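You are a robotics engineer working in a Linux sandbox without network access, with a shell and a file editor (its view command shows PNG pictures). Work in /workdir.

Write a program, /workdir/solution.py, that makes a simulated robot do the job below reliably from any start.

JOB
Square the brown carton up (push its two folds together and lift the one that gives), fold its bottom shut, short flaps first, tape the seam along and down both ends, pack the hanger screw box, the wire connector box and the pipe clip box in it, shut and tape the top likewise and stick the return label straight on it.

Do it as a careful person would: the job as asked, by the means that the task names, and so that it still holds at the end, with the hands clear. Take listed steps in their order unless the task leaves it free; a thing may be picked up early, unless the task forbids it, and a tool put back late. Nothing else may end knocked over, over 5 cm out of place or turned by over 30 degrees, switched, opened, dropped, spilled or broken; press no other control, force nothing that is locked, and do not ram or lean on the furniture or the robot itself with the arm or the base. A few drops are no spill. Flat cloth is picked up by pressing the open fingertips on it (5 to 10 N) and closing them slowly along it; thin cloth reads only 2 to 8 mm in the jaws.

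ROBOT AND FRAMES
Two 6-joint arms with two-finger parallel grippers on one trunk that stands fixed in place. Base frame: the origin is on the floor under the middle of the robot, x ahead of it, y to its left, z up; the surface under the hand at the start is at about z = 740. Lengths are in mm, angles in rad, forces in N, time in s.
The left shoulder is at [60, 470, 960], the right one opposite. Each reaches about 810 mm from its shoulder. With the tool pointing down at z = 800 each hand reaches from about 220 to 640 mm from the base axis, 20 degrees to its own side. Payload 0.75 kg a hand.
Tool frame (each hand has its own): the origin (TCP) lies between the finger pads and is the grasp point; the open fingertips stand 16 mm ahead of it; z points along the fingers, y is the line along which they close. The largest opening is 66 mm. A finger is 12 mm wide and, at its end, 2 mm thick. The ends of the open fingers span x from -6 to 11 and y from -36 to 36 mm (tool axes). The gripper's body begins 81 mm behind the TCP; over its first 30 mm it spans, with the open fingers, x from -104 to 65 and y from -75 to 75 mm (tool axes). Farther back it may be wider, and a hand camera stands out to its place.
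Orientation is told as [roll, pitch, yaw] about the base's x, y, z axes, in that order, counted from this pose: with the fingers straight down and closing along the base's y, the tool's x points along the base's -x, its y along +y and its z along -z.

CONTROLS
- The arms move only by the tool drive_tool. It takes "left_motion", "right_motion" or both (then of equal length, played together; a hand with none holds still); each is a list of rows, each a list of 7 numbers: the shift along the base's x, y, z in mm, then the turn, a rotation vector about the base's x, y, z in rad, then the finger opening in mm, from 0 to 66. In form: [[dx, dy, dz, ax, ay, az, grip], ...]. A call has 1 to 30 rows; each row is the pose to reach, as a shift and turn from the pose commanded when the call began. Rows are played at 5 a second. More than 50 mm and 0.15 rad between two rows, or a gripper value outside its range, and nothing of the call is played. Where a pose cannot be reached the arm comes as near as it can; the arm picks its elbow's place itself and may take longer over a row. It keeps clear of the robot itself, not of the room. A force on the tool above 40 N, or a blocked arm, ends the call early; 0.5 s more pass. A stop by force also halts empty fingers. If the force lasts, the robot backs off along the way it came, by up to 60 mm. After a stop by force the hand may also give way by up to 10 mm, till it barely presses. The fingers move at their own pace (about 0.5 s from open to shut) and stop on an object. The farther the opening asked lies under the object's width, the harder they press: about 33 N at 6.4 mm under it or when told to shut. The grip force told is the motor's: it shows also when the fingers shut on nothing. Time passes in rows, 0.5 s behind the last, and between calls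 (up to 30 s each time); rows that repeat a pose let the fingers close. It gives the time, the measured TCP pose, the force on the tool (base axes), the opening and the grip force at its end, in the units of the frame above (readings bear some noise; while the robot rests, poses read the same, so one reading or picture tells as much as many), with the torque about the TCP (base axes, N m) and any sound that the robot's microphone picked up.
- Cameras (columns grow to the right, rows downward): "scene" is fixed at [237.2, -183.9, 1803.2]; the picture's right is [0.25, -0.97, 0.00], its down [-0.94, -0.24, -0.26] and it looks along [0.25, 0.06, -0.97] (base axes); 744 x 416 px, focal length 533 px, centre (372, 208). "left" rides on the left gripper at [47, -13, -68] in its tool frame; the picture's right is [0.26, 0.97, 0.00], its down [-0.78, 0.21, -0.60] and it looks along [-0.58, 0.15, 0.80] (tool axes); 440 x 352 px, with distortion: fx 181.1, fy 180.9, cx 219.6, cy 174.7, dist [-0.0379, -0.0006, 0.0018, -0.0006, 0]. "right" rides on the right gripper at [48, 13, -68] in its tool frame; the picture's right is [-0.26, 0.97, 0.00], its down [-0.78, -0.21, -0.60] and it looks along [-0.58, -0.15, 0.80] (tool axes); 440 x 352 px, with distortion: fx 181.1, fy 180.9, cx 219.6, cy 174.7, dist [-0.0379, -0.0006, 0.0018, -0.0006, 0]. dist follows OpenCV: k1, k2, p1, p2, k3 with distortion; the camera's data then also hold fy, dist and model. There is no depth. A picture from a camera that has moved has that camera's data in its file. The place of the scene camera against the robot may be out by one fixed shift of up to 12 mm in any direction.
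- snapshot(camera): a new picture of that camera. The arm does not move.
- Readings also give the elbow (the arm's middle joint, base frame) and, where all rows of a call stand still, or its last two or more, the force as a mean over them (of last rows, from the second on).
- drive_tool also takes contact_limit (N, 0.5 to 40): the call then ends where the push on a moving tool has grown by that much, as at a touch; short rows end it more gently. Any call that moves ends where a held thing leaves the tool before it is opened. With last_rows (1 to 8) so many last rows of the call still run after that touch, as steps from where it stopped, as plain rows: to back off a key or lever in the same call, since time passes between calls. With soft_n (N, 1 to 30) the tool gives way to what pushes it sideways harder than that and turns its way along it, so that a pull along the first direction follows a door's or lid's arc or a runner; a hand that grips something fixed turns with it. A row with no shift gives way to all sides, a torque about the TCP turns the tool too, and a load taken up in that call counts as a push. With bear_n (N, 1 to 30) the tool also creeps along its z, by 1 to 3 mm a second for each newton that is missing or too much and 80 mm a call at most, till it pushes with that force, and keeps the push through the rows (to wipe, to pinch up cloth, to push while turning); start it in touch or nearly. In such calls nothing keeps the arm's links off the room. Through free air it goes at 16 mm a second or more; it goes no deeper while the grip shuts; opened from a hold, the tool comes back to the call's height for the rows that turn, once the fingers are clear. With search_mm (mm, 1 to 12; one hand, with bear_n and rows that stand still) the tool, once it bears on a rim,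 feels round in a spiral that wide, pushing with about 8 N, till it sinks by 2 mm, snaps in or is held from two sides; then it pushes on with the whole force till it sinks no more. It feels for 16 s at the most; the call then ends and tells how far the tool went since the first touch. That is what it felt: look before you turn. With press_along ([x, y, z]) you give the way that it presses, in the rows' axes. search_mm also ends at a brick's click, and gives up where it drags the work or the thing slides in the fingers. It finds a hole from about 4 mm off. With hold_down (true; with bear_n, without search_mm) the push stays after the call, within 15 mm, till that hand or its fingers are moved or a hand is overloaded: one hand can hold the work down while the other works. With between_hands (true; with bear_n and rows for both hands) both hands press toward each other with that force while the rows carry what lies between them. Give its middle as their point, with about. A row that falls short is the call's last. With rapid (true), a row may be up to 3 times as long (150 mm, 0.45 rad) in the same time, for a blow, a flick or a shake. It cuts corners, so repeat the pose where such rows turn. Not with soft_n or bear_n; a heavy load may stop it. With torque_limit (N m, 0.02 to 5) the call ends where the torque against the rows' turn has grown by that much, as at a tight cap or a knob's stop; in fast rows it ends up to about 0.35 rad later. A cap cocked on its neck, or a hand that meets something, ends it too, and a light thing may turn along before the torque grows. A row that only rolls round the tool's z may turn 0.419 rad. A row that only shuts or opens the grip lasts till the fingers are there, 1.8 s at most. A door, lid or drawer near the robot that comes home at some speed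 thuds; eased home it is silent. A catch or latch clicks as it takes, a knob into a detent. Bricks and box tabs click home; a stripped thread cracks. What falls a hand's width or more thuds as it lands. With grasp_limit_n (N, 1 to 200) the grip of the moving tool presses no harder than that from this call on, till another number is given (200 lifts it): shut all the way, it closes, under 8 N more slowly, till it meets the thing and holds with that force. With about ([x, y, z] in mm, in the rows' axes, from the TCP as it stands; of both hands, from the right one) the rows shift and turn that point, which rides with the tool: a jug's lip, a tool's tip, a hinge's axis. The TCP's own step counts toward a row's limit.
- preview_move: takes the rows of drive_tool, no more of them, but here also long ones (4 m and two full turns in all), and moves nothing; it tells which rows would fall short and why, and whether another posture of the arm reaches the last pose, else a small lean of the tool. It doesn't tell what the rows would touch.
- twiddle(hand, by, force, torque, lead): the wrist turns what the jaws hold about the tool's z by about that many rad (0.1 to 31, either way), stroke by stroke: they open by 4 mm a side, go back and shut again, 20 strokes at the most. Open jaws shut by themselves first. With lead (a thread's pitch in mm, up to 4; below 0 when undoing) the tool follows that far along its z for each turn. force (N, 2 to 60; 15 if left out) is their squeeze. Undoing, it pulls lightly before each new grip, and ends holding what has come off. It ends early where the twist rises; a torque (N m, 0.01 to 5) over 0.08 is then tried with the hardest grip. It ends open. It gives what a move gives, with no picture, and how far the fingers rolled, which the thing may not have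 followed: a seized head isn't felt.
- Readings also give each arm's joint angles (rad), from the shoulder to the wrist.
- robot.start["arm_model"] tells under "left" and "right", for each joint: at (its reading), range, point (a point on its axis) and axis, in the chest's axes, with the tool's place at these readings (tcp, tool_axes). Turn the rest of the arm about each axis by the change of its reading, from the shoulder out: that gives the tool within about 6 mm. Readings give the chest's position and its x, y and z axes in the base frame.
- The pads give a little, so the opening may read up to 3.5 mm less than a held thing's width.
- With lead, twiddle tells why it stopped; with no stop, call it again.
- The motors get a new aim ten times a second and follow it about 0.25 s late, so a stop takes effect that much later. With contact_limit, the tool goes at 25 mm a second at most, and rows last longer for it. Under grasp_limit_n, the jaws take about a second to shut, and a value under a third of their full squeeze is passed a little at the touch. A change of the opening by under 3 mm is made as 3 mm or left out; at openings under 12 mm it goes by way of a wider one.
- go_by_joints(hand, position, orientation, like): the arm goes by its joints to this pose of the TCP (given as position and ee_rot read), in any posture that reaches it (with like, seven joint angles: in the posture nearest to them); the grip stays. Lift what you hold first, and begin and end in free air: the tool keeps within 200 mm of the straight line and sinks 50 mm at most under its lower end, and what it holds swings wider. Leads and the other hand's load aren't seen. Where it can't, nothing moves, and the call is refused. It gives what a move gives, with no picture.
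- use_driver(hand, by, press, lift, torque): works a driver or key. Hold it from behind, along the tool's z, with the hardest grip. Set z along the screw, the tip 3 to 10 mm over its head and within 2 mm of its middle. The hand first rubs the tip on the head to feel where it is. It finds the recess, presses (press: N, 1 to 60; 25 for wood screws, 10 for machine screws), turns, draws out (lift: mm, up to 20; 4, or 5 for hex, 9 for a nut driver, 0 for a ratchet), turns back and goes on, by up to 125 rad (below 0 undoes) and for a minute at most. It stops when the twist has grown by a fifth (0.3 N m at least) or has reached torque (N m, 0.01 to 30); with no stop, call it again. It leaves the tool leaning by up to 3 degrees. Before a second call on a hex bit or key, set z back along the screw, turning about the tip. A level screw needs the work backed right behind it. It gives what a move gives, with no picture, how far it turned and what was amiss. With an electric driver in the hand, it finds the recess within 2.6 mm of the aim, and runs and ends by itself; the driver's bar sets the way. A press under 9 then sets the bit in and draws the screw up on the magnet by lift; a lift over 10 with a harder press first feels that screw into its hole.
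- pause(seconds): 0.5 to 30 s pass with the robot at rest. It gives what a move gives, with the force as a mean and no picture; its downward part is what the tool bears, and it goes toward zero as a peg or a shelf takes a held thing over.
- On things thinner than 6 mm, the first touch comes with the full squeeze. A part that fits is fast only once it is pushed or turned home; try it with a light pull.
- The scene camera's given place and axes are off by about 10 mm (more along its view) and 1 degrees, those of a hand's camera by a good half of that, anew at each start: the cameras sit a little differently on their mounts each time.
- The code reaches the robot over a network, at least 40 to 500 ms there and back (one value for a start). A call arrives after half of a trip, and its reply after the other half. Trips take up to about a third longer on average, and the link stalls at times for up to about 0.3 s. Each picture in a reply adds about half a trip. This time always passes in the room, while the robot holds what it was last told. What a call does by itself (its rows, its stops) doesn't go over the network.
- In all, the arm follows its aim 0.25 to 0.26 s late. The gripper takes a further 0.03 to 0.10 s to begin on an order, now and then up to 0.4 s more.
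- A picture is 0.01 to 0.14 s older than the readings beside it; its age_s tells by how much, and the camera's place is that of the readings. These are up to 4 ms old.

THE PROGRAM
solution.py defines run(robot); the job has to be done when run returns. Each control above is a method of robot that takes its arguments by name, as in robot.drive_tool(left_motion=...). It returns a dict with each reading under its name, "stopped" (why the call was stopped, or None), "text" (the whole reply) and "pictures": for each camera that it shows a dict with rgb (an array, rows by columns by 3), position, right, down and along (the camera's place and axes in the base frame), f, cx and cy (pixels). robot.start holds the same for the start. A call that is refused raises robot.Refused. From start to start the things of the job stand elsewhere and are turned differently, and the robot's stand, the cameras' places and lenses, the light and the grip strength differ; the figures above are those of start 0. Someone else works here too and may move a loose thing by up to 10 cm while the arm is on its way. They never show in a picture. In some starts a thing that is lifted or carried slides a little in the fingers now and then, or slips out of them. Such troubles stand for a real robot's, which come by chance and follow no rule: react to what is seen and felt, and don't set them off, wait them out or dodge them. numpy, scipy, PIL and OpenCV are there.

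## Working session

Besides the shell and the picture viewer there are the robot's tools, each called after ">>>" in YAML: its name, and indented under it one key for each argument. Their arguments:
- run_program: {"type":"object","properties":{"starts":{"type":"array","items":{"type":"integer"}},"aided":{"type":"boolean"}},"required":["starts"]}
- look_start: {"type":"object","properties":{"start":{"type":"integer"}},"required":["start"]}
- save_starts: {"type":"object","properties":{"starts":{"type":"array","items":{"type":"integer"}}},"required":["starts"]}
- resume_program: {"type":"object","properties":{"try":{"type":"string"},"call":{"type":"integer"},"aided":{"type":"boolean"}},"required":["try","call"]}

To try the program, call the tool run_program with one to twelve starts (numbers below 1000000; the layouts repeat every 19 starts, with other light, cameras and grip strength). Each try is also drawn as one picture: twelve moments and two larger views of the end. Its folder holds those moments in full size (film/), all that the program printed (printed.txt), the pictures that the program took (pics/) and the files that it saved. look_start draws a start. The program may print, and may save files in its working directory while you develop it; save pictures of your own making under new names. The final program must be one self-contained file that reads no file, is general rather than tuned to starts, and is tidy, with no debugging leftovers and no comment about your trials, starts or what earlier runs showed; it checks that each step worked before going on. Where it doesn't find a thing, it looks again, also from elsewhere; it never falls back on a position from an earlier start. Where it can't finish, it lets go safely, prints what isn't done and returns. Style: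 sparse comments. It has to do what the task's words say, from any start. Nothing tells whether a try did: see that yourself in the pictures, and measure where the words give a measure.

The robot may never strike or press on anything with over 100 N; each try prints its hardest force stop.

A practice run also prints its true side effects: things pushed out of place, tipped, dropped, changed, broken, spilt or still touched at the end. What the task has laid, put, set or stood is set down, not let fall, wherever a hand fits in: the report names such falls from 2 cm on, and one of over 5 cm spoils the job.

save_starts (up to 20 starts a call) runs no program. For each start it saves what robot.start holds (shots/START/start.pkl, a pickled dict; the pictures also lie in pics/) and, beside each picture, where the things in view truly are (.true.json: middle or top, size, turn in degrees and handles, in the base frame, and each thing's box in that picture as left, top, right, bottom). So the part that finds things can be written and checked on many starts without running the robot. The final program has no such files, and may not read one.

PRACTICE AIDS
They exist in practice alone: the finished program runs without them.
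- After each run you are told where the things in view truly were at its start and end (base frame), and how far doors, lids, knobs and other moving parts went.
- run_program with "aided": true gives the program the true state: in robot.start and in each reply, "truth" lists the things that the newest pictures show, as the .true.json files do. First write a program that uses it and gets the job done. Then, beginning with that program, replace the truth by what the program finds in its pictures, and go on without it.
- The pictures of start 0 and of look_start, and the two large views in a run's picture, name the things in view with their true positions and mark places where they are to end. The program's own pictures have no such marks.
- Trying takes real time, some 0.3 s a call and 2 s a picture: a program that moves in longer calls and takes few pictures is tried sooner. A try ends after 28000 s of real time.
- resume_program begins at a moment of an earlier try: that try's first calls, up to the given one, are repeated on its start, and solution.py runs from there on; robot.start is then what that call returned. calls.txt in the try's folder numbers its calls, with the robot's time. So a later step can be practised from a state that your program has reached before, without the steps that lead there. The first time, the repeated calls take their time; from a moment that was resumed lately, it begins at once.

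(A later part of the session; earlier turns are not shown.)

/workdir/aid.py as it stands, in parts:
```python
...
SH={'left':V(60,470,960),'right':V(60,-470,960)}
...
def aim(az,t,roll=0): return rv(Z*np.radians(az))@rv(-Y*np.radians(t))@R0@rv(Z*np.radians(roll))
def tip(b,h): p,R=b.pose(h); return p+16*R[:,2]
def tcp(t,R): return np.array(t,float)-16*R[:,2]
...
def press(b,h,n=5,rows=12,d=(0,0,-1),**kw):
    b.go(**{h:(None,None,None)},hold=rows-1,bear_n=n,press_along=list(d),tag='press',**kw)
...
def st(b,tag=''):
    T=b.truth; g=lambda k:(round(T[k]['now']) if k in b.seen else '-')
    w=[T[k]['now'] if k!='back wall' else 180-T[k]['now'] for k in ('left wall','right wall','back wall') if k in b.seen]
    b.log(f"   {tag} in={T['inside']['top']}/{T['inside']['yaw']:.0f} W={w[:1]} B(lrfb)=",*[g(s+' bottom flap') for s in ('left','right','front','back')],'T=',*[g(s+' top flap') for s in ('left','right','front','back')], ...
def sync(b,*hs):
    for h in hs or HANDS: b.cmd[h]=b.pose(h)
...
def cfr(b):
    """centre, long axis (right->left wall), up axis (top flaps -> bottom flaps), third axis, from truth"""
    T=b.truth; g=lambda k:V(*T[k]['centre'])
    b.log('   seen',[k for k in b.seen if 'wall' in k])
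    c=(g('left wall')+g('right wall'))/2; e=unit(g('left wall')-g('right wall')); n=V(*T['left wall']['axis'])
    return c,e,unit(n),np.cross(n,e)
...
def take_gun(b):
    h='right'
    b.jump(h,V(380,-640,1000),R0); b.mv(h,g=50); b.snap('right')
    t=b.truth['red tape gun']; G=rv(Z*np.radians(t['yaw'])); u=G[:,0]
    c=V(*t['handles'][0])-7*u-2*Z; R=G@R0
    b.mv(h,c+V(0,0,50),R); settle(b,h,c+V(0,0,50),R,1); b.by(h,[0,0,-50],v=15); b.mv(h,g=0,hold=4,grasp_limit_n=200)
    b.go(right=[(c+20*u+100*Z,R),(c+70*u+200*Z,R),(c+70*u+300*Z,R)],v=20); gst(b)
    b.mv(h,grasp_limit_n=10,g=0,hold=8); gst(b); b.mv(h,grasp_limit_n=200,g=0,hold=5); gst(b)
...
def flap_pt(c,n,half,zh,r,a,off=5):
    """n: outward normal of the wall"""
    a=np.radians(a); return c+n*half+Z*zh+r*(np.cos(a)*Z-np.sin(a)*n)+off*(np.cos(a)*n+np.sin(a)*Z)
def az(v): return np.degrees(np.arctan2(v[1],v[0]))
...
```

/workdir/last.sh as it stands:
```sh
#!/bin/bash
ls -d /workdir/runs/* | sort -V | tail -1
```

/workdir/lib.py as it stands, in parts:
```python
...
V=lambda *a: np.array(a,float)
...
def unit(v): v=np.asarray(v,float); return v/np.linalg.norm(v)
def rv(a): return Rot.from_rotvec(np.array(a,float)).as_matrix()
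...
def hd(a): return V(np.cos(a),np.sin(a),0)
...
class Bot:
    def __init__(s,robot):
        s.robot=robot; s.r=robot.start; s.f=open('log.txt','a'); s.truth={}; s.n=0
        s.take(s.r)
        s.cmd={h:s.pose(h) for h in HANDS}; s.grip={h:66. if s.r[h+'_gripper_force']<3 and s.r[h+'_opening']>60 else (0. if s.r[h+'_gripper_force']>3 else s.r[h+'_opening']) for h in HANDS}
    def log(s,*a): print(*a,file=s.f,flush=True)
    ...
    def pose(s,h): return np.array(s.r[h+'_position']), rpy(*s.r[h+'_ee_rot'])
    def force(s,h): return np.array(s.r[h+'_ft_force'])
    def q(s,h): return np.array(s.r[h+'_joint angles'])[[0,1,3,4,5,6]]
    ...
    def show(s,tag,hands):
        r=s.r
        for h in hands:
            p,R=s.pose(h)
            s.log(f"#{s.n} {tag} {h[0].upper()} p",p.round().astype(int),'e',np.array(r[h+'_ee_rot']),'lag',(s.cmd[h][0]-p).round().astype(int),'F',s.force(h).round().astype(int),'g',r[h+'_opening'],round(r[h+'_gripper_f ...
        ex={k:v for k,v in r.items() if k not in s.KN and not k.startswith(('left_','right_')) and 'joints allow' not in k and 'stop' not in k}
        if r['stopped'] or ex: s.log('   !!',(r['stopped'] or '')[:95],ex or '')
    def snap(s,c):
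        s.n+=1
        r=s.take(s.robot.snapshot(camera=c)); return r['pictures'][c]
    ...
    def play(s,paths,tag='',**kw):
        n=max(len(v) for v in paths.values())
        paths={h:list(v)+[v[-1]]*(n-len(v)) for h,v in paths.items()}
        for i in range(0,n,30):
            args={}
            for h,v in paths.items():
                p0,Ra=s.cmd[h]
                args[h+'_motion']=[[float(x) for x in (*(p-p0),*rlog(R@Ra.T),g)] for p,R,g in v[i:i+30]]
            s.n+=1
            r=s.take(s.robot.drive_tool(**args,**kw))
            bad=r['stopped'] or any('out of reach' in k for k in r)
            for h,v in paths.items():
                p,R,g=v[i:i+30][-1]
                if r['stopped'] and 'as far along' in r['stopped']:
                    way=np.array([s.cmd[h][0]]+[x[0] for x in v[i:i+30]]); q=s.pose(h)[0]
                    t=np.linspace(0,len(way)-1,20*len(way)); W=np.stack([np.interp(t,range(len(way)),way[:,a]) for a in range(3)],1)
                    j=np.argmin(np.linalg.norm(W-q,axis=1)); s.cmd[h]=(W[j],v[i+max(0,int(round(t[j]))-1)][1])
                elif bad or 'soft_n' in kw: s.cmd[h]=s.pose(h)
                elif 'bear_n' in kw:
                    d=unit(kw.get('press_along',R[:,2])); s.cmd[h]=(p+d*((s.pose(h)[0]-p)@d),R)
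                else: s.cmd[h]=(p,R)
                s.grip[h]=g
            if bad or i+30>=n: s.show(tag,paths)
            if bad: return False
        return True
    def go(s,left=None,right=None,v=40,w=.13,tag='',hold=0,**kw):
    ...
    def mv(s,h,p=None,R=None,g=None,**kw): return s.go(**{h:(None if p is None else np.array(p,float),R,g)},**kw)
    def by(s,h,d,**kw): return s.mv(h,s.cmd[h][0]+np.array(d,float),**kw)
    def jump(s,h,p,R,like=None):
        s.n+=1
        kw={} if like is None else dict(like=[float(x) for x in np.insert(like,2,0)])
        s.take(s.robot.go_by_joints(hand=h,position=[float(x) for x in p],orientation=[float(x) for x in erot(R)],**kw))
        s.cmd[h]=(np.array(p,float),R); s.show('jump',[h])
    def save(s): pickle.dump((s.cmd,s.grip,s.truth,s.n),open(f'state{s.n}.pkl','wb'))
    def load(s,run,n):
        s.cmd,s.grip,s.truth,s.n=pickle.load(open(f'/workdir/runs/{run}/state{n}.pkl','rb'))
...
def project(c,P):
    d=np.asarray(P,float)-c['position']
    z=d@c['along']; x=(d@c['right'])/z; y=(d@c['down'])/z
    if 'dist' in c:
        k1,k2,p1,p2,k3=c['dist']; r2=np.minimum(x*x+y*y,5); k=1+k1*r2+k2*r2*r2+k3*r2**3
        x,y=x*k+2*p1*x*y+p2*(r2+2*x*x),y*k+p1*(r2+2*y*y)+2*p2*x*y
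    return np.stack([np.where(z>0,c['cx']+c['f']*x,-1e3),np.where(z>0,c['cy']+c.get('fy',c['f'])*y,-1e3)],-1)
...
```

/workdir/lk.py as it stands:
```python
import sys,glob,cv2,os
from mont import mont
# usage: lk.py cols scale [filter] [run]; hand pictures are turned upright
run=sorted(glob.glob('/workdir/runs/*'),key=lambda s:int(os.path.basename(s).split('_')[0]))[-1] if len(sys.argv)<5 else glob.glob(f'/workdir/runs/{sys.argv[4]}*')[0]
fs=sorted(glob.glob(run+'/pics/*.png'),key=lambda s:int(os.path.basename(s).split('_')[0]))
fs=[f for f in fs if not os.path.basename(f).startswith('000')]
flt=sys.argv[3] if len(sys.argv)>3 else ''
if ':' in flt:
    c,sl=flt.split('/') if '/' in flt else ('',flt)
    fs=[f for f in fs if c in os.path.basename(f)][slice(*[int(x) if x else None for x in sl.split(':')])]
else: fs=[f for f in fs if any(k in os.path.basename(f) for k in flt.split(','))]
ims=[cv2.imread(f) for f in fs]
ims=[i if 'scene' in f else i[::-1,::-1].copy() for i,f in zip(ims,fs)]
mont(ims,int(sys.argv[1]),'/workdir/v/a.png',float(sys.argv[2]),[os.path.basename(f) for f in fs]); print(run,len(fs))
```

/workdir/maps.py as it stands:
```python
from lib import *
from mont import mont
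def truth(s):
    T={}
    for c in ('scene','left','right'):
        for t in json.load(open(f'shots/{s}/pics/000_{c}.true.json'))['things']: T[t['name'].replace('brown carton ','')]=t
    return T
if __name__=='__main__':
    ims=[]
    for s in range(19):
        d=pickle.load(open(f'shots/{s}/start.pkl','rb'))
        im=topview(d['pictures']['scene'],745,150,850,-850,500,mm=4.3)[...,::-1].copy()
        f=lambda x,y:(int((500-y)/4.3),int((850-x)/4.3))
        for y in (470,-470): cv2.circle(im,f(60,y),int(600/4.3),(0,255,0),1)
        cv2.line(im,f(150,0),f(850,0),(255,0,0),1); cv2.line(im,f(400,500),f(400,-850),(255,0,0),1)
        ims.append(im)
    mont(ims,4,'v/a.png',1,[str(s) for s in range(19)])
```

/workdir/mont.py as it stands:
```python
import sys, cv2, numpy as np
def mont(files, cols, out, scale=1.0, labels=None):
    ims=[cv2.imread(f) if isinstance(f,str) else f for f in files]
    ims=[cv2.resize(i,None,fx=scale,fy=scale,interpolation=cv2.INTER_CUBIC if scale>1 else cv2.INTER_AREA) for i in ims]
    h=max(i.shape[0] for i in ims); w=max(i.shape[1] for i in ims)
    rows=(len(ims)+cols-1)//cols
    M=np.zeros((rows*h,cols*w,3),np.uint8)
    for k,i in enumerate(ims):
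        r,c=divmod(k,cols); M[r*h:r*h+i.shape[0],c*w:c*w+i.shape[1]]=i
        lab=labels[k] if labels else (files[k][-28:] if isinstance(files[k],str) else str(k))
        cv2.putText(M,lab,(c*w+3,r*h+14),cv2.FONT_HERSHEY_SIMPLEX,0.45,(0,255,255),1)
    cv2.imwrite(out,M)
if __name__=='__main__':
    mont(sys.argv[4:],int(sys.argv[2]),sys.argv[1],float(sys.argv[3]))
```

View /workdir/runs/030_start5/film.png

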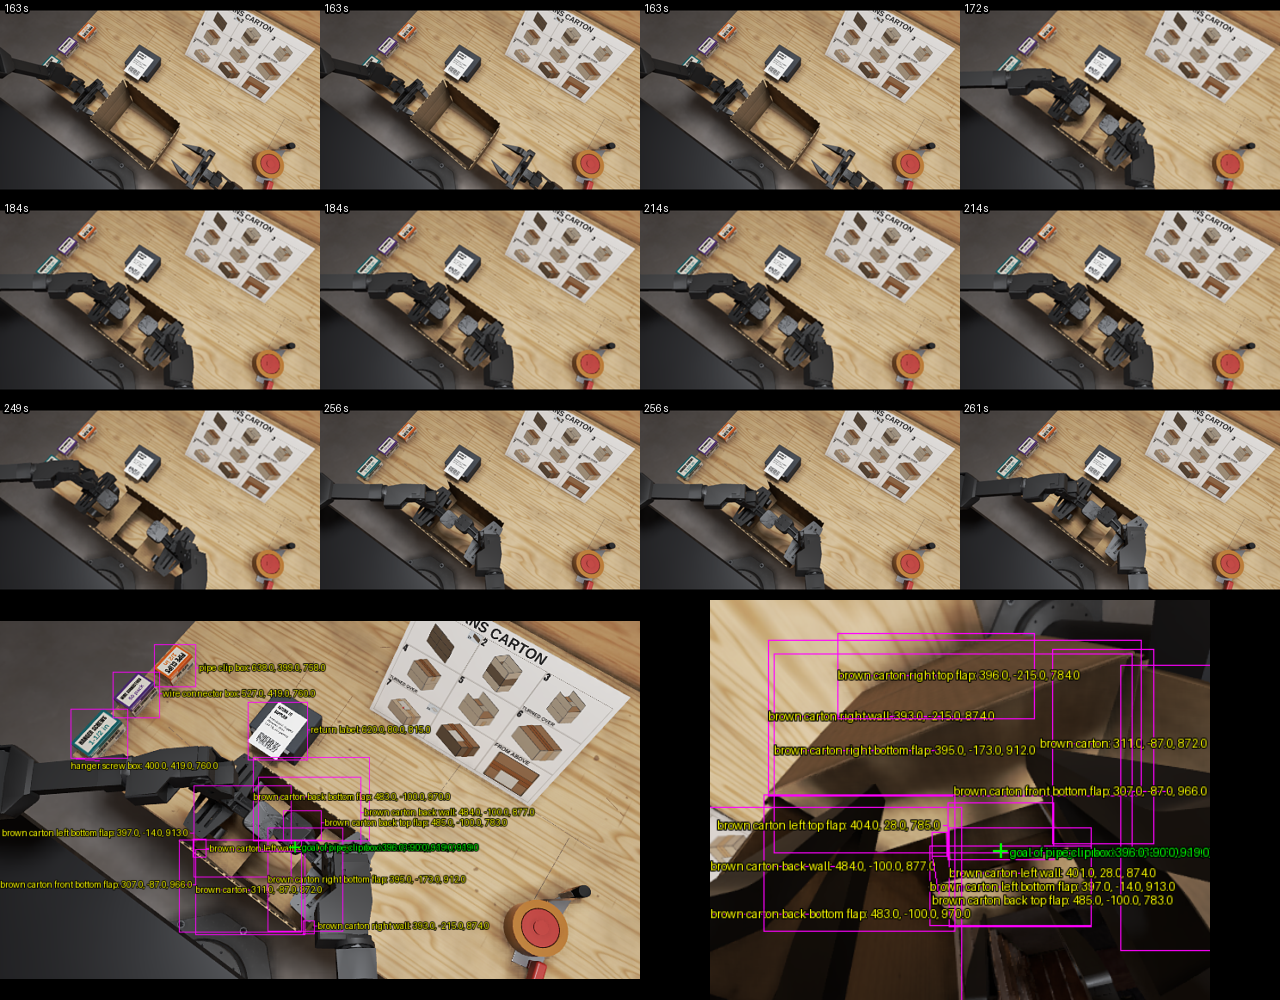

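```bash
cd /workdir; python3 maps.py; cat runs/030_start5/log.txt | tail -20; python3 -c "
from maps import *
T=truth(5)
for k,t in T.items():
    t.pop('box',None); print(k,{a:b for a,b in t.items() if a!='name'})
"
```

```text
   95 -> 101.5 98.2 88.5
   95 -> 107.5 101.7 88.5
   20 -> 64.3 60.7 87.9
   20 -> 64.3 60.7 87.9
#100  L p [380 -20 922] e [-0.01 -0.47 -1.66] lag [4 2 0] F [ 1 -4  5] g 66.0 0
#100  R p [ 380 -164  924] e [-0.01 -0.47  1.5 ] lag [ 0 -1 -2] F [2 2 8] g 66.0 0
   110 -> 117.8 110.8 87.6
#101  L p [403  -2 901] e [-0.   -0.17 -1.65] lag [-19 -12   4] F [10 -3  7] g 66.0 0
#101  R p [ 395 -190  904] e [ 0.   -0.17  1.44] lag [-15  21   2] F [  4 -12   5] g 66.0 0
   130 -> 160.5 150.0 87.2
#102  L p [394   2 889] e [ 0.   -0.16 -1.67] lag [-9 -6  6] F [ 12 -11   7] g 66.0 0
#102  R p [ 384 -185  894] e [ 0.   -0.18  1.47] lag [-6  6  1] F [6 2 6] g 66.0 0
   145 -> 160.0 156.8 87.2
#104  L p [386   2 888] e [ 0.01 -0.18 -1.66] lag [0 6 0] F [ 12 -17  10] g 65.8 0
#104  R p [ 379 -183  890] e [-0.01 -0.19  1.5 ] lag [-1 -8 -3] F [11 12  9] g 66.0 0
   160 -> 157.4 159.4 87.1
#105  L p [406   5 945] e [-0.03 -0.13 -1.62] lag [-22 -19  24] F [ 6  0 -3] g 66.0 0
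#105  R p [ 392 -192  950] e [ 0.03 -0.14  1.42] lag [-12  23  19] F [ 1 -7 -7] g 66.0 0
   60 -> 101.3 101.8 87.7
    in=[393.0, -92.0, 919.0]/-94 W=[87.7] B(lrfb)= 101 102 -1 -2 T= 1 1 1 1 bw [478.0, -220.0, 876.0]
hanger screw box {'centre': [398.0, 162.0, 760.0], 'size': [105.0, 55.0, 40.0], 'yaw': 84.0, 'tilt': 0, 'foot_top_z': [740.0, 780.0]}
inside {'top': [475.0, -165.0, 828.0], 'size': [228.0, 158.0], 'yaw': -90.0}
wire connector box {'centre': [503.0, 227.0, 760.0], 'size': [85.0, 52.0, 40.0], 'yaw': -74.0, 'tilt': 0, 'foot_top_z': [740.0, 780.0]}
pipe clip box {'centre': [512.0, 92.0, 758.0], 'size': [80.0, 50.0, 36.0], 'yaw': 139.0, 'tilt': 0, 'foot_top_z': [740.0, 776.0]}
return label {'centre': [620.0, 80.0, 815.0], 'size': [76.0, 114.0, 0.0], 'yaw': -90.0, 'tilt': 0, 'foot_top_z': [814.0, 816.0]}
left bottom flap {'centre': [430.0, -130.0, 749.0], 'handles': [[395.0, -157.0, 750.0]], 'moves': 'turns', 'axis': [0.0, -1.0, 0.03], 'pivot': [473.0, -130.0, 749.0], 'now': 0.0, 'shut_open': [90.0, 0.0]}
front bottom flap {'centre': [426.0, -165.0, 742.0], 'handles': [[391.0, -126.0, 742.0]], 'moves': 'turns', 'axis': [0.0, 1.0, 0.0], 'pivot': [469.0, -165.0, 742.0], 'now': 0.0, 'shut_open': [90.0, 0.0]}
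left wall {'centre': [520.0, -130.0, 749.0], 'moves': 'turns', 'axis': [-1.0, 0.0, 0.0], 'pivot': [520.0, -215.0, 750.0], 'now': 2.0, 'shut_open': [90.0, 0.0]}
back bottom flap {'centre': [426.0, -335.0, 752.0], 'handles': [[391.0, -374.0, 752.0]], 'moves': 'turns', 'axis': [0.0, -1.0, 0.0], 'pivot': [469.0, -335.0, 752.0], 'now': 0.0, 'shut_open': [90.0, 0.0]}
back wall {'centre': [520.0, -335.0, 752.0], 'moves': 'turns', 'axis': [-1.0, 0.0, 0.0], 'pivot': [520.0, -455.0, 750.0], 'now': 178.0, 'shut_open': [90.0, 0.0]}
left top flap {'centre': [610.0, -130.0, 749.0], 'handles': [[645.0, -130.0, 749.0]], 'moves': 'turns', 'axis': [0.0, 1.0, -0.03], 'pivot': [567.0, -130.0, 749.0], 'now': 0.0, 'shut_open': [90.0, 0.0]}
front top flap {'centre': [614.0, -165.0, 742.0], 'handles': [[649.0, -165.0, 742.0]], 'moves': 'turns', 'axis': [0.0, -1.0, 0.0], 'pivot': [571.0, -165.0, 742.0], 'now': 0.0, 'shut_open': [90.0, 0.0]}
label feeder {'centre': [646.0, 80.0, 777.0], 'size': [120.0, 118.0, 75.0], 'yaw': -90.0, 'tilt': 0, 'foot_top_z': [740.0, 815.0]}
back top flap {'centre': [614.0, -335.0, 752.0], 'handles': [[649.0, -335.0, 752.0]], 'moves': 'turns', 'axis': [0.0, 1.0, 0.0], 'pivot': [571.0, -335.0, 752.0], 'now': 0.0, 'shut_open': [90.0, 0.0]}
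```

View /workdir/v/a.png

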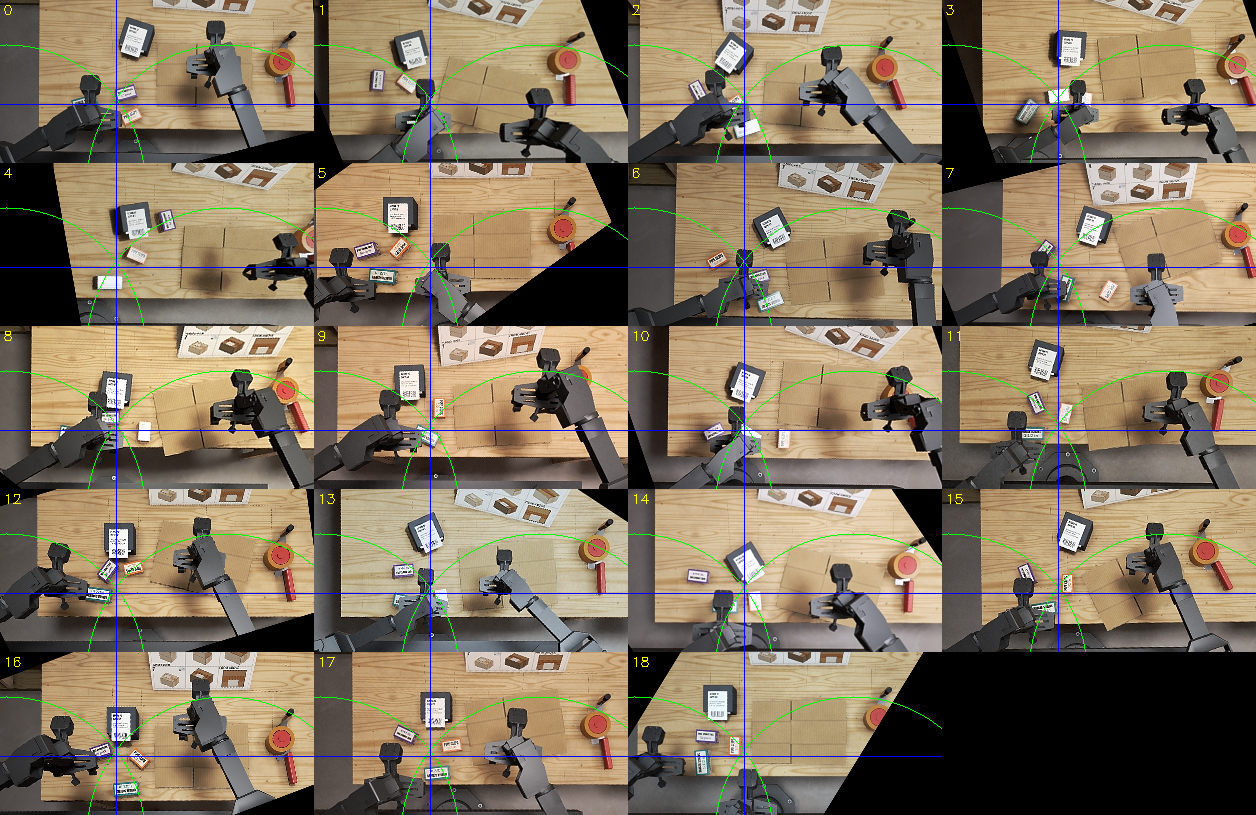

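```bash
cd /workdir; for r in 012 013 014 015 016 017 018 019 020 021 027 028 029; do echo $r $(ls runs/${r}_*/pics/*.png | xargs -n1 basename | tr '\n' ' '); done; python3 lk.py 3 1 right 012
```

```text
012 000_left.png 000_right.png 000_scene.png
013 080_scene.png 089_scene.png 093_scene.png
014 057_scene.png 073_scene.png 077_scene.png 083_scene.png
015 061_scene.png
016 064_scene.png
017 000_left.png 000_right.png 000_scene.png 002_right.png 009_right.png 013_right.png 018_right.png 019_scene.png 025_right.png 028_right.png 030_right.png 031_scene.png 033_right.png 034_scene.png
018 000_left.png 000_right.png 000_scene.png 002_right.png 015_right.png 017_left.png 018_right.png 022_left.png 033_left.png 034_right.png 035_scene.png
019 023_left.png 025_left.png 031_left.png 033_left.png 036_left.png 038_left.png 039_scene.png 041_left.png 042_scene.png
020 024_left.png 026_left.png 038_left.png 040_left.png 043_left.png 053_left.png 055_left.png 058_left.png
021 024_left.png 030_left.png 034_left.png 036_left.png 039_left.png 046_left.png 048_left.png 051_left.png
027 136_right.png 142_right.png 146_scene.png 147_right.png
028 117_scene.png 121_right.png 139_right.png 140_left.png 145_scene.png 146_right.png
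029 117_scene.png 123_scene.png 125_scene.png 128_scene.png 132_scene.png 134_scene.png 136_scene.pngTraceback (most recent call last):
  File "/workdir/lk.py", line 14, in <module>
    mont(ims,int(sys.argv[1]),'/workdir/v/a.png',float(sys.argv[2]),[os.path.basename(f) for f in fs]); print(run,len(fs))
    ~~~~^^^^^^^^^^^^^^^^^^^^^^^^^^^^^^^^^^^^^^^^^^^^^^^^^^^^^^^^^^^^^^^^^^^^^^^^^^^^^^^^^^^^^^^^^^^^^^
  File "/workdir/mont.py", line 5, in mont
    h=max(i.shape[0] for i in ims); w=max(i.shape[1] for i in ims)
ValueError: max() iterable argument is empty
```

View /workdir/v/a.png

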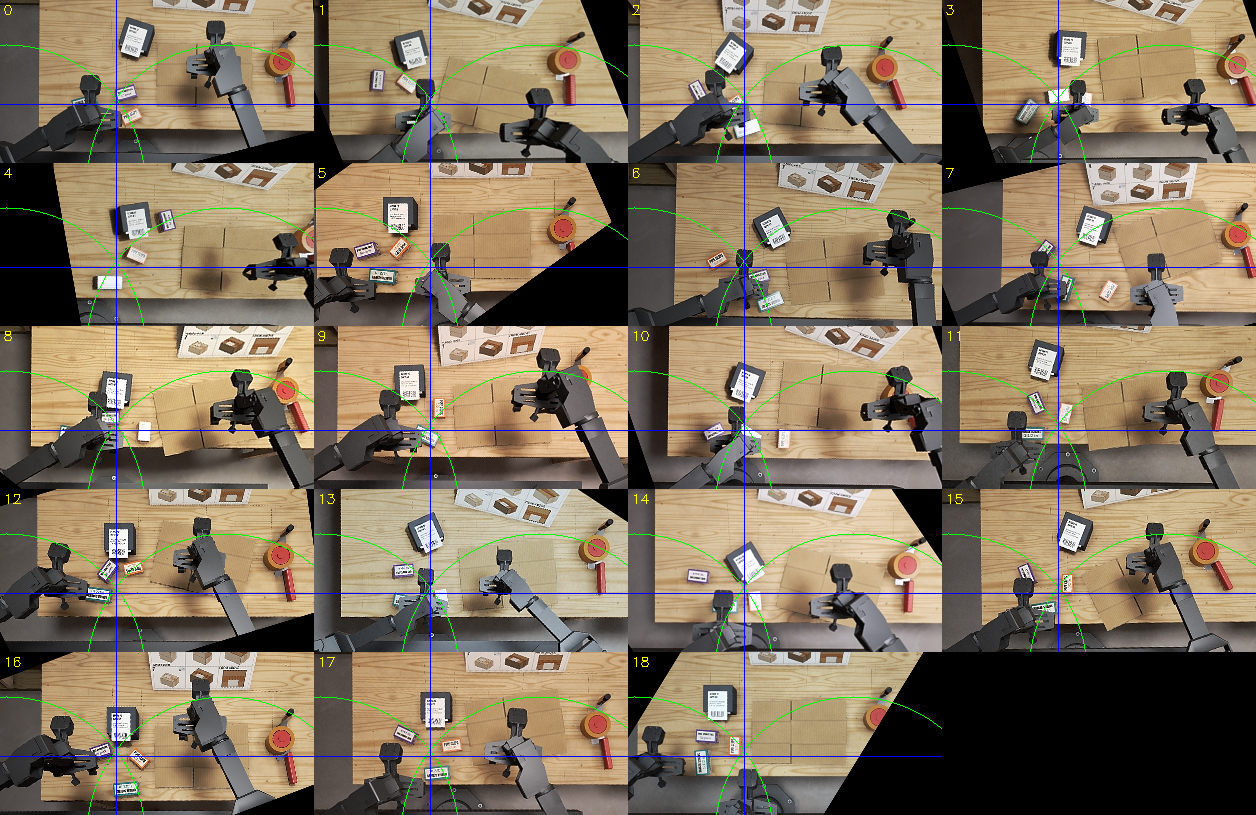

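```bash
cd /workdir; python3 - <<'E'
import cv2
from mont import mont
fs=['runs/017_start12/pics/002_right.png','runs/017_start12/pics/009_right.png','runs/018_start12/pics/017_left.png','runs/018_start12/pics/022_left.png','runs/020_start12/pics/024_left.png','runs/021_start12/pics/030_left.png']
ims=[cv2.imread(f)[::-1,::-1].copy() for f in fs]
mont(ims,3,'v/a.png',1.2,fs)
E
```

```text
(no output)
```

View /workdir/v/a.png

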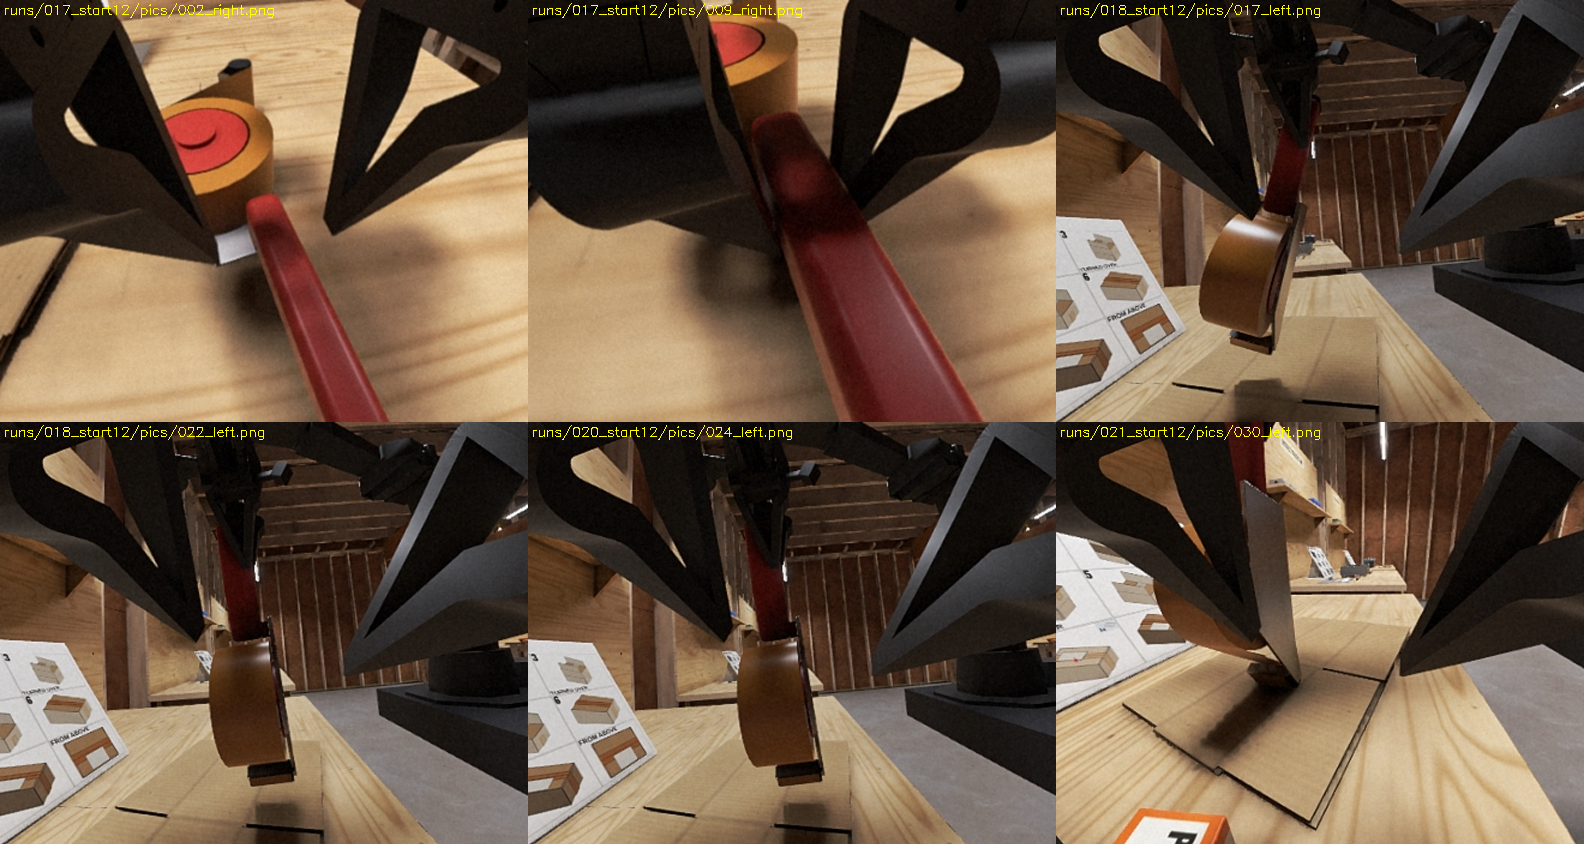

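```bash
cd /workdir; python3 - <<'E'
from maps import *
ims=[]
for s in range(19):
    T=truth(s); d=pickle.load(open(f'shots/{s}/start.pkl','rb')); c=d['pictures']['scene']
    g=T.get('red tape gun')
    if not g: continue
    a=np.radians(g['yaw']); u=hd(a); v=hd(a+np.pi/2); h=V(*g['handles'][0])
    us=np.arange(280,20,-.8); vs=np.arange(110,-110,-.8)
    U,W=np.meshgrid(us,vs,indexing='ij'); P=h+U[...,None]*u+W[...,None]*v; P[...,2]=790
    uv=project(c,P).astype(np.float32)
    if s in (0,1,2,3,5,10,12,13,15,16): ims.append(cv2.remap(c['rgb'],uv[...,0],uv[...,1],cv2.INTER_LANCZOS4)[...,::-1].copy())
    if s==5: print(g)
mont(ims,5,'v/a.png',1,[str(i) for i in range(len(ims))])
E
```

```text
(no output)
```

View /workdir/v/a.png

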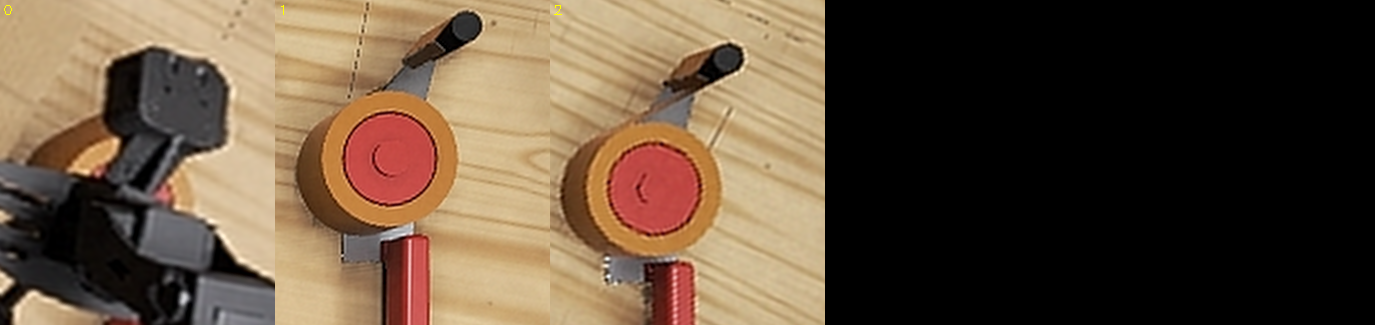

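```bash
cd /workdir; cat > exp.py <<'E'
from aid import *
def run(robot):
    b=Bot(robot); b.n=105; sync(b); b.grip=dict(left=66,right=66)
    b.snap('scene')
    c,e,n,m=cfr(b); e[2]=0; e=unit(e); f=np.cross(e,Z); S=dict(left=1,right=-1)
    b.log(c,e,f)
    b.go(**{h:(b.cmd[h][0]+S[h]*e*30+Z*110,None,0) for h in HANDS})
    R={h:aim(az(-S[h]*e),30) for h in HANDS}
    N=dict(left=-f,right=f)
    for h in HANDS: b.jump(h,tcp(flap_pt(c+S[h]*e*30,N[h],85,52,130,0,40),R[h]),R[h])
    b.go(**{h:(tcp(flap_pt(c,N[h],85,52,62,0,35),R[h]),R[h]) for h in HANDS})
    def arc(a0,a1,r=60):
        b.go(**{h:[(tcp(flap_pt(c+S[h]*e*55*np.clip((a-40)/45,0,1),N[h],85,52,r,a),R[h]),R[h]) for a in np.linspace(a0,a1,int(abs(a1-a0)/7)+1)] for h in HANDS}); st(b)
    arc(0,30); arc(30,60); arc(60,85); b.snap('scene')
    press(b,'right',6,8,hold_down=True); st(b)
    h='left'; p=b.cmd[h][0]
    b.mv(h,p+f*25+e*15+Z*2,g=66,v=8,hold=2); st(b)
    press(b,'left',8,8,hold_down=True); st(b); b.snap('left')
    b.by('right',-e*40+Z*120); st(b); b.snap('scene'); b.save()
    take_gun(b); st(b); b.snap('scene'); b.save()
E
```

```text
(no output)
```

>>> resume_program:
  try: "030_start5"
  call: 105
  aided: true

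```text
start 5: the program ran to its end; ended at 297 s after 26 calls; force stops 0; side effects: rt carton front bottom is still touched; rt gun is still touched; picture: runs/031_start5/film.png
truly, at the start (base frame, mm): hanger screw box middle [398.0, 162.0, 760.0], turned 84.0 degrees; brown carton inside top [475.0, -165.0, 828.0], turned -90.0 degrees; wire connector box middle [503.0, 227.0, 760.0], turned -74.0 degrees; pipe clip box middle [512.0, 92.0, 758.0], turned 139.0 degrees; return label middle [620.0, 80.0, 815.0], turned -90.0 degrees; brown carton left bottom flap middle [430.0, -130.0, 749.0], turned to 0.0 degrees (shut 90.0, open 0.0); brown carton front bottom flap middle [426.0, -165.0, 742.0], turned to 0.0 degrees (shut 90.0, open 0.0); brown carton left wall middle [520.0, -130.0, 749.0], turned to 2.0 degrees (shut 90.0, open 0.0); brown carton back bottom flap middle [426.0, -335.0, 752.0], turned to 0.0 degrees (shut 90.0, open 0.0); brown carton back wall middle [520.0, -335.0, 752.0], turned to 178.0 degrees (shut 90.0, open 0.0); brown carton left top flap middle [610.0, -130.0, 749.0], turned to 0.0 degrees (shut 90.0, open 0.0); brown carton front top flap middle [614.0, -165.0, 742.0], turned to 0.0 degrees (shut 90.0, open 0.0); label feeder middle [646.0, 80.0, 777.0], turned -90.0 degrees; brown carton back top flap middle [614.0, -335.0, 752.0], turned to 0.0 degrees (shut 90.0, open 0.0)
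truly, at the end (base frame, mm): brown carton middle [284.0, -61.0, 872.0], turned -114.0 degrees; hanger screw box middle [400.0, 419.0, 760.0], turned 0.0 degrees; brown carton inside top [362.0, -96.0, 918.0], turned -114.0 degrees; wire connector box middle [527.0, 419.0, 760.0], turned 0.0 degrees; pipe clip box middle [638.0, 399.0, 758.0], turned 179.0 degrees; return label middle [620.0, 80.0, 815.0], turned -90.0 degrees; brown carton left bottom flap middle [391.0, -26.0, 918.0], turned to 92.9 degrees (shut 90.0, open 0.0); brown carton front bottom flap middle [322.0, -78.0, 923.0], turned to 90.3 degrees (shut 90.0, open 0.0); brown carton left wall middle [411.0, 12.0, 874.0], turned to 87.7 degrees (shut 90.0, open 0.0); brown carton back bottom flap middle [432.0, -134.0, 969.0], turned to 7.5 degrees (shut 90.0, open 0.0); red tape gun middle [512.0, -597.0, 946.0], turned 169.0 degrees; brown carton back wall middle [439.0, -138.0, 876.0], turned to 92.3 degrees (shut 90.0, open 0.0); brown carton right bottom flap middle [330.0, -171.0, 919.0], turned to 91.6 degrees (shut 90.0, open 0.0); brown carton back top flap middle [445.0, -140.0, 783.0], turned to -4.5 degrees (shut 90.0, open 0.0); brown carton right wall middle [312.0, -211.0, 874.0], turned to 87.7 degrees (shut 90.0, open 0.0); brown carton right top flap middle [314.0, -211.0, 784.0], turned to 1.0 degrees (shut 90.0, open 0.0)
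truly, parts that move: brown carton left bottom flap turns from 90 (shut) to 0 (open) degrees: 0 at the start, 0 to 160.5 on the way, 92.9 at the end; brown carton front bottom flap turns from 90 (shut) to 0 (open) degrees: 0 at the start, -1.4 to 90.4 on the way, 90.3 at the end; brown carton left wall turns from 90 (shut) to 0 (open) degrees: 2 at the start, 2 to 92.8 on the way, 87.7 at the end; brown carton back bottom flap turns from 90 (shut) to 0 (open) degrees: 0 at the start, -1.5 to 21.2 on the way, 7.5 at the end; brown carton back wall turns from 90 (shut) to 0 (open) degrees: 178 at the start, 87.2 to 178 on the way, 92.3 at the end; brown carton left top flap turns from 90 (shut) to 0 (open) degrees: 0 at the start, -5.8 to 12.9 on the way, 9.9 at the end; brown carton front top flap turns from 90 (shut) to 0 (open) degrees: 0 at the start, -6.8 to 1.1 on the way, -4.1 at the end; brown carton back top flap turns from 90 (shut) to 0 (open) degrees: 0 at the start, -9 to 2.6 on the way, -4.5 at the end
```

```bash
cd /workdir; cat $(./last.sh)/log.txt; python3 lk.py 2 0.9
```

```text
   seen ['left wall', 'right wall', 'back wall']
[397.  -93.5 874. ] [0.03 1.   0.  ] [ 1.   -0.03  0.  ]
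#107  L p [ 384    9 1035] e [-0.01 -0.16 -1.66] lag [0 0 0] F [-3  3  0] g 41.6 0
#107  R p [ 380 -199 1061] e [ 0.03 -0.14  1.48] lag [0 0 0] F [ 1  1 -6] g 0.0 24
   !!  {'left hand out of reach, approached as far as the arm can': 'row 3 (row 3: the arm is stretched; short by 38.0 mm and 0.0 rad)'}
#108 jump L p [ 275  -53 1049] e [-0.02 -0.48 -1.6 ] lag [-1  2 21] F [  8 -16   5] g 4.2 0
#109 jump R p [ 520 -137 1060] e [ 0.02 -0.51  1.52] lag [ 1  1 10] F [-7 -4 -1] g 0.0 24
#110  L p [276 -81 996] e [-0.01 -0.51 -1.6 ] lag [1 0 6] F [ 0 -1  5] g 0.0 18
#110  R p [ 514 -105  991] e [ 0.02 -0.51  1.53] lag [ 2  0 11] F [10  6  4] g 0.0 24
#111  L p [315 -90 985] e [-0.03 -0.5  -1.62] lag [23  7 10] F [-14  18  -2] g 0.0 18
#111  R p [ 470 -119  978] e [ 0.02 -0.5   1.5 ] lag [-14  15  16] F [19  6  3] g 0.0 24
    in=[387.0, -104.0, 919.0]/-102 W=[92.1] B(lrfb)= 96 95 23 14 T= - 1 -1 0 bw [448.0, -233.0, 876.0]
#112  L p [308 -88 972] e [-0.04 -0.53 -1.67] lag [55 28  2] F [ -4 -13  11] g 0.0 18
#112  R p [ 452 -140  974] e [-0.03 -0.53  1.51] lag [-20  13   0] F [20  7  9] g 0.0 23
    in=[381.0, -107.0, 919.0]/-104 W=[87.7] B(lrfb)= 93 92 27 21 T= - 2 -1 -3 bw [435.0, -250.0, 876.0]
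#113  L p [333 -55 951] e [-0.03 -0.53 -1.66] lag [41 25 -1] F [-2 -9  8] g 0.0 18
#113  R p [ 434 -164  953] e [-0.   -0.53  1.49] lag [-13   7  -3] F [16  4 10] g 0.0 24
    in=[368.0, -93.0, 918.0]/-112 W=[87.7] B(lrfb)= 93 92 84 16 T= 13 - -7 -9 bw [401.0, -242.0, 875.0]
#115 press R p [ 432 -164  953] e [ 0.   -0.53  1.49] lag [-12   7   0] F [11  2 10] g 0.0 23
    in=[367.0, -93.0, 918.0]/-112 W=[87.7] B(lrfb)= 93 92 89 16 T= 12 - -6 -9 bw [400.0, -242.0, 875.0]
#116  L p [384 -25 949] e [-0.03 -0.53 -1.6 ] lag [15  9  3] F [-11   8   3] g 66.0 0
    in=[366.0, -93.0, 918.0]/-111 W=[88.0] B(lrfb)= 93 92 88 16 T= 10 - -4 -8 bw [400.0, -241.0, 875.0]
#117 press L p [386 -26 947] e [-0.02 -0.53 -1.6 ] lag [13 10  0] F [ 0 -2 12] g 66.0 1
    in=[365.0, -94.0, 918.0]/-111 W=[88.2] B(lrfb)= 93 92 90 16 T= 10 - -4 -8 bw [400.0, -241.0, 875.0]
#119  R p [ 419 -198 1051] e [ 0.04 -0.5   1.52] lag [ 0  0 21] F [ 0  1 -6] g 0.0 24
    in=[361.0, -96.0, 918.0]/-114 W=[88.0] B(lrfb)= 93 92 90 8 T= - 1 - -5 bw [387.0, -246.0, 876.0]
#121 jump R p [ 382 -640  991] e [0.01 0.02 0.01] lag [-2  0  9] F [11 -6  0] g 0.0 24
#122  R p [ 380 -640  991] e [ 0.01  0.02 -0.  ] lag [0 0 9] F [ 8 -5 -1] g 50.2 0
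#124  R p [ 440 -627  812] e [0.01 0.02 0.17] lag [ 8 -3  5] F [-8  4  3] g 50.2 0
#125  R p [ 449 -630  816] e [ 0.   -0.    0.18] lag [ 7 -3  6] F [-8  4  3] g 50.2 0
#126  R p [ 455 -633  770] e [-0.01 -0.01  0.18] lag [2 0 2] F [ 1 -1  5] g 50.2 0
#127  R p [ 455 -634  770] e [-0.01 -0.02  0.18] lag [1 1 2] F [ 4 -3  6] g 21.6 33
#128  R p [ 515 -619 1055] e [0.01 0.03 0.17] lag [ 2  1 12] F [-17   6 -13] g 21.6 33
   gun  foot 797.0 c [-39.  21. 100.] h [-8.  1. 12.] in [362.0, -96.0, 918.0] -114.0
#129  R p [ 515 -618 1057] e [0.01 0.03 0.17] lag [ 2  0 10] F [-15   4 -11] g 21.8 10
   gun  foot 789.0 c [ -2.  20. 111.] h [-7.  1. 17.] in [362.0, -96.0, 918.0] -114.0
#130  R p [ 517 -618 1057] e [0.01 0.02 0.17] lag [ 0  0 10] F [-12   4  -9] g 21.6 32
   gun  foot 789.0 c [ -2.  21. 111.] h [-6.  1. 17.] in [362.0, -96.0, 918.0] -114.0
    in=[362.0, -96.0, 918.0]/-114 W=[87.7] B(lrfb)= 93 92 90 8 T= - 1 - - bw [389.0, -246.0, 876.0]
/workdir/runs/031_start5 6
```

View /workdir/v/a.png

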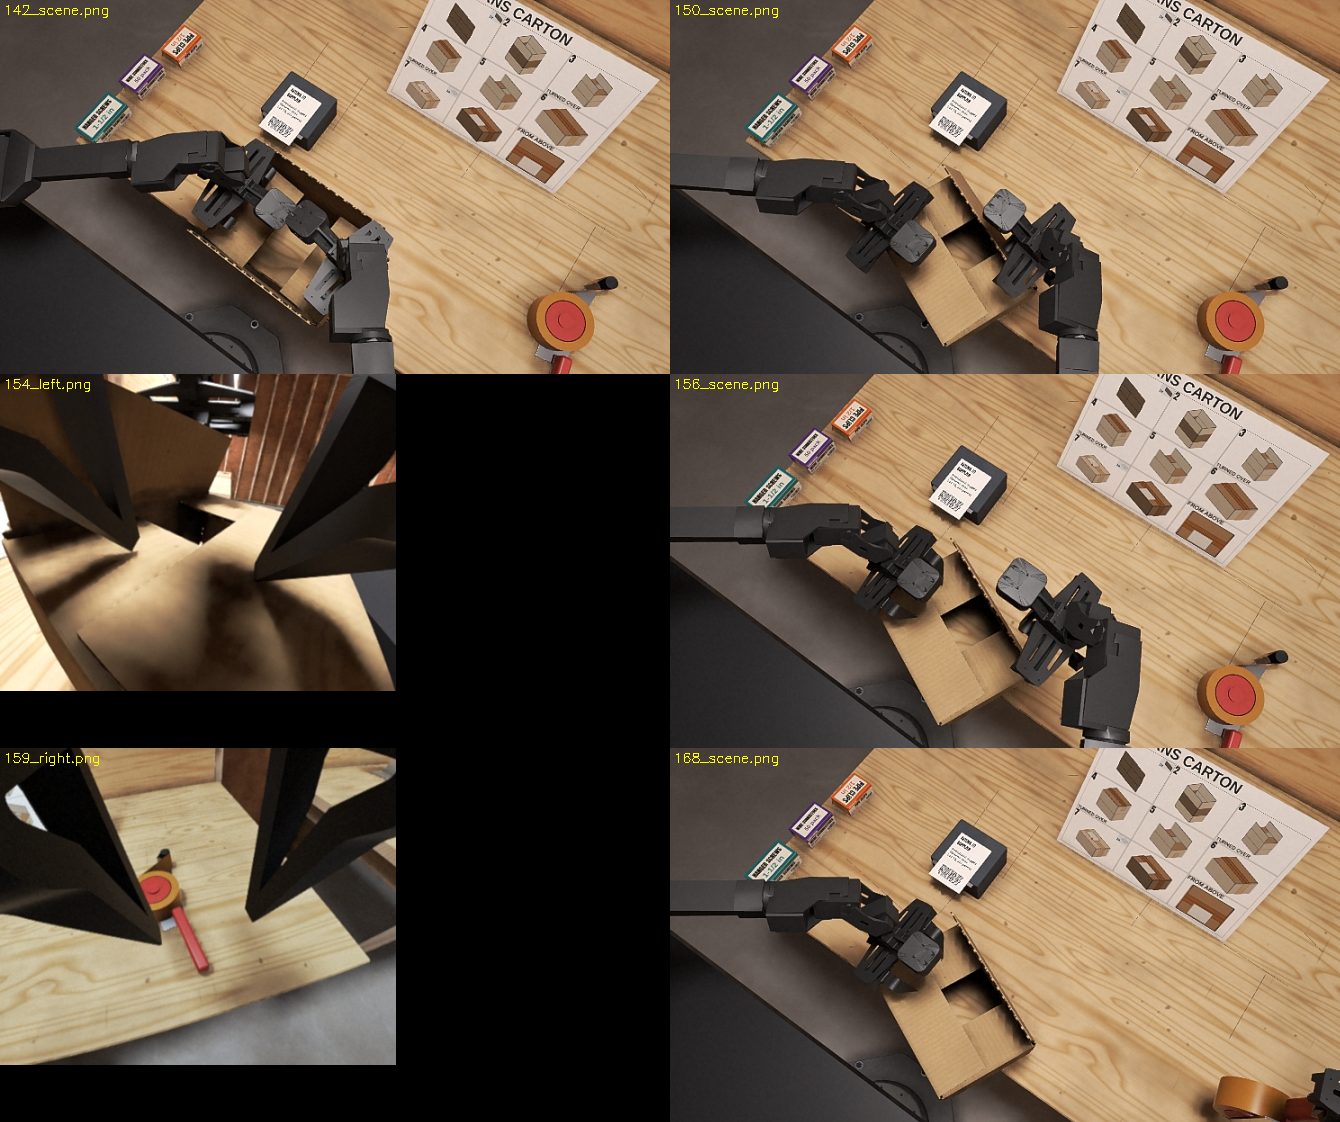

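```bash
cd /workdir; python3 - <<'E'
s=open('lib.py').read()
s=s.replace("            if bad or i+30>=n: s.show(tag,paths)\n","            for h in paths: s.rec.append((s.n,h,bool(bad) or 'bear_n' in kw,s.cmd[h],s.pose(h),s.q(h),s.force(h),np.array(r[h+'_ft_torque'])))\n            pickle.dump(s.rec,open('rec.pkl','wb'))\n            if bad or i+30>=n: s.show(tag,paths)\n")
s=s.replace("s.truth={}; s.n=0","s.truth={}; s.n=0; s.rec=[]")
open('lib.py','w').write(s)
E
cat >> aid.py <<'E'
def tang(h,p): r=(p-SH[h])*V(1,1,0); return np.cross(Z,unit(r))
def swing(h,p,R,a): Q=rv(Z*a); return SH[h]+Q@(p-SH[h]),Q@R
def waist(h,p,R): w=p-199.7*R[:,2]-SH[h]; return np.arctan2(w[1],w[0])
def track(b,ways,gain=.9,top=.2,bias=None,rep=None,**kw):
    """follow poses one call each, making up for the waist's lag"""
    bias=bias or {h:0. for h in ways}
    for k in range(len(next(iter(ways.values())))):
        b.go(**{h:swing(h,*ways[h][k][:2],bias[h]) for h in ways},**kw)
        for h in ways:
            p=ways[h][k][0]; err=(p-b.pose(h)[0])@tang(h,p)/np.linalg.norm((p-SH[h])[:2])
            bias[h]=float(np.clip(bias[h]+gain*err,-top,top))
        if rep: rep(bias)
    return bias
E
cat > exp.py <<'E'
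from aid import *
def geo(b):
    t=b.truth['inside']; e=-hd(np.radians(t['yaw'])); return V(*t['top'][:2],874),e,np.cross(e,Z)
def run(robot):
    b=Bot(robot); b.n=115; sync(b); b.grip=dict(left=0,right=0)
    b.snap('scene'); c,e,f=geo(b)
    press(b,'left',8,6,hold_down=True)
    h='right'; R=aim(az(e),15)
    b.by(h,f*40+Z*50); c,e,f=geo(b)
    way=[(tcp(flap_pt(c-e*50,f,85,52,72,a),R),R) for a in [-15,*np.linspace(10,88,8),88,88]]
    track(b,{h:way},rep=lambda x:st(b,str(np.round(x[h],2)))); b.snap('scene')
    press(b,'right',6,8,hold_down=True); st(b); c,e,f=geo(b)
    h='left'; p,R=b.pose(h); t=tip(b,h); b.log('left tip',(t-c)@e,(t-c)@f)
    R=aim(az(-e),30); q=c+e*75; q[2]=t[2]+4
    b.mv(h,tcp(q,R),R,g=66,v=8,hold=2); st(b)
    track(b,{h:[(tcp(q,R),R)]*2}); t=tip(b,h); b.log('left tip',(t-c)@e,(t-c)@f)
    press(b,'left',8,8,hold_down=True); st(b); b.snap('left')
    sync(b,'right'); b.by('right',-e*40+Z*120); st(b); b.snap('scene'); b.save()
    take_gun(b); st(b); b.snap('scene'); b.save()
E
```

```text
(no output)
```

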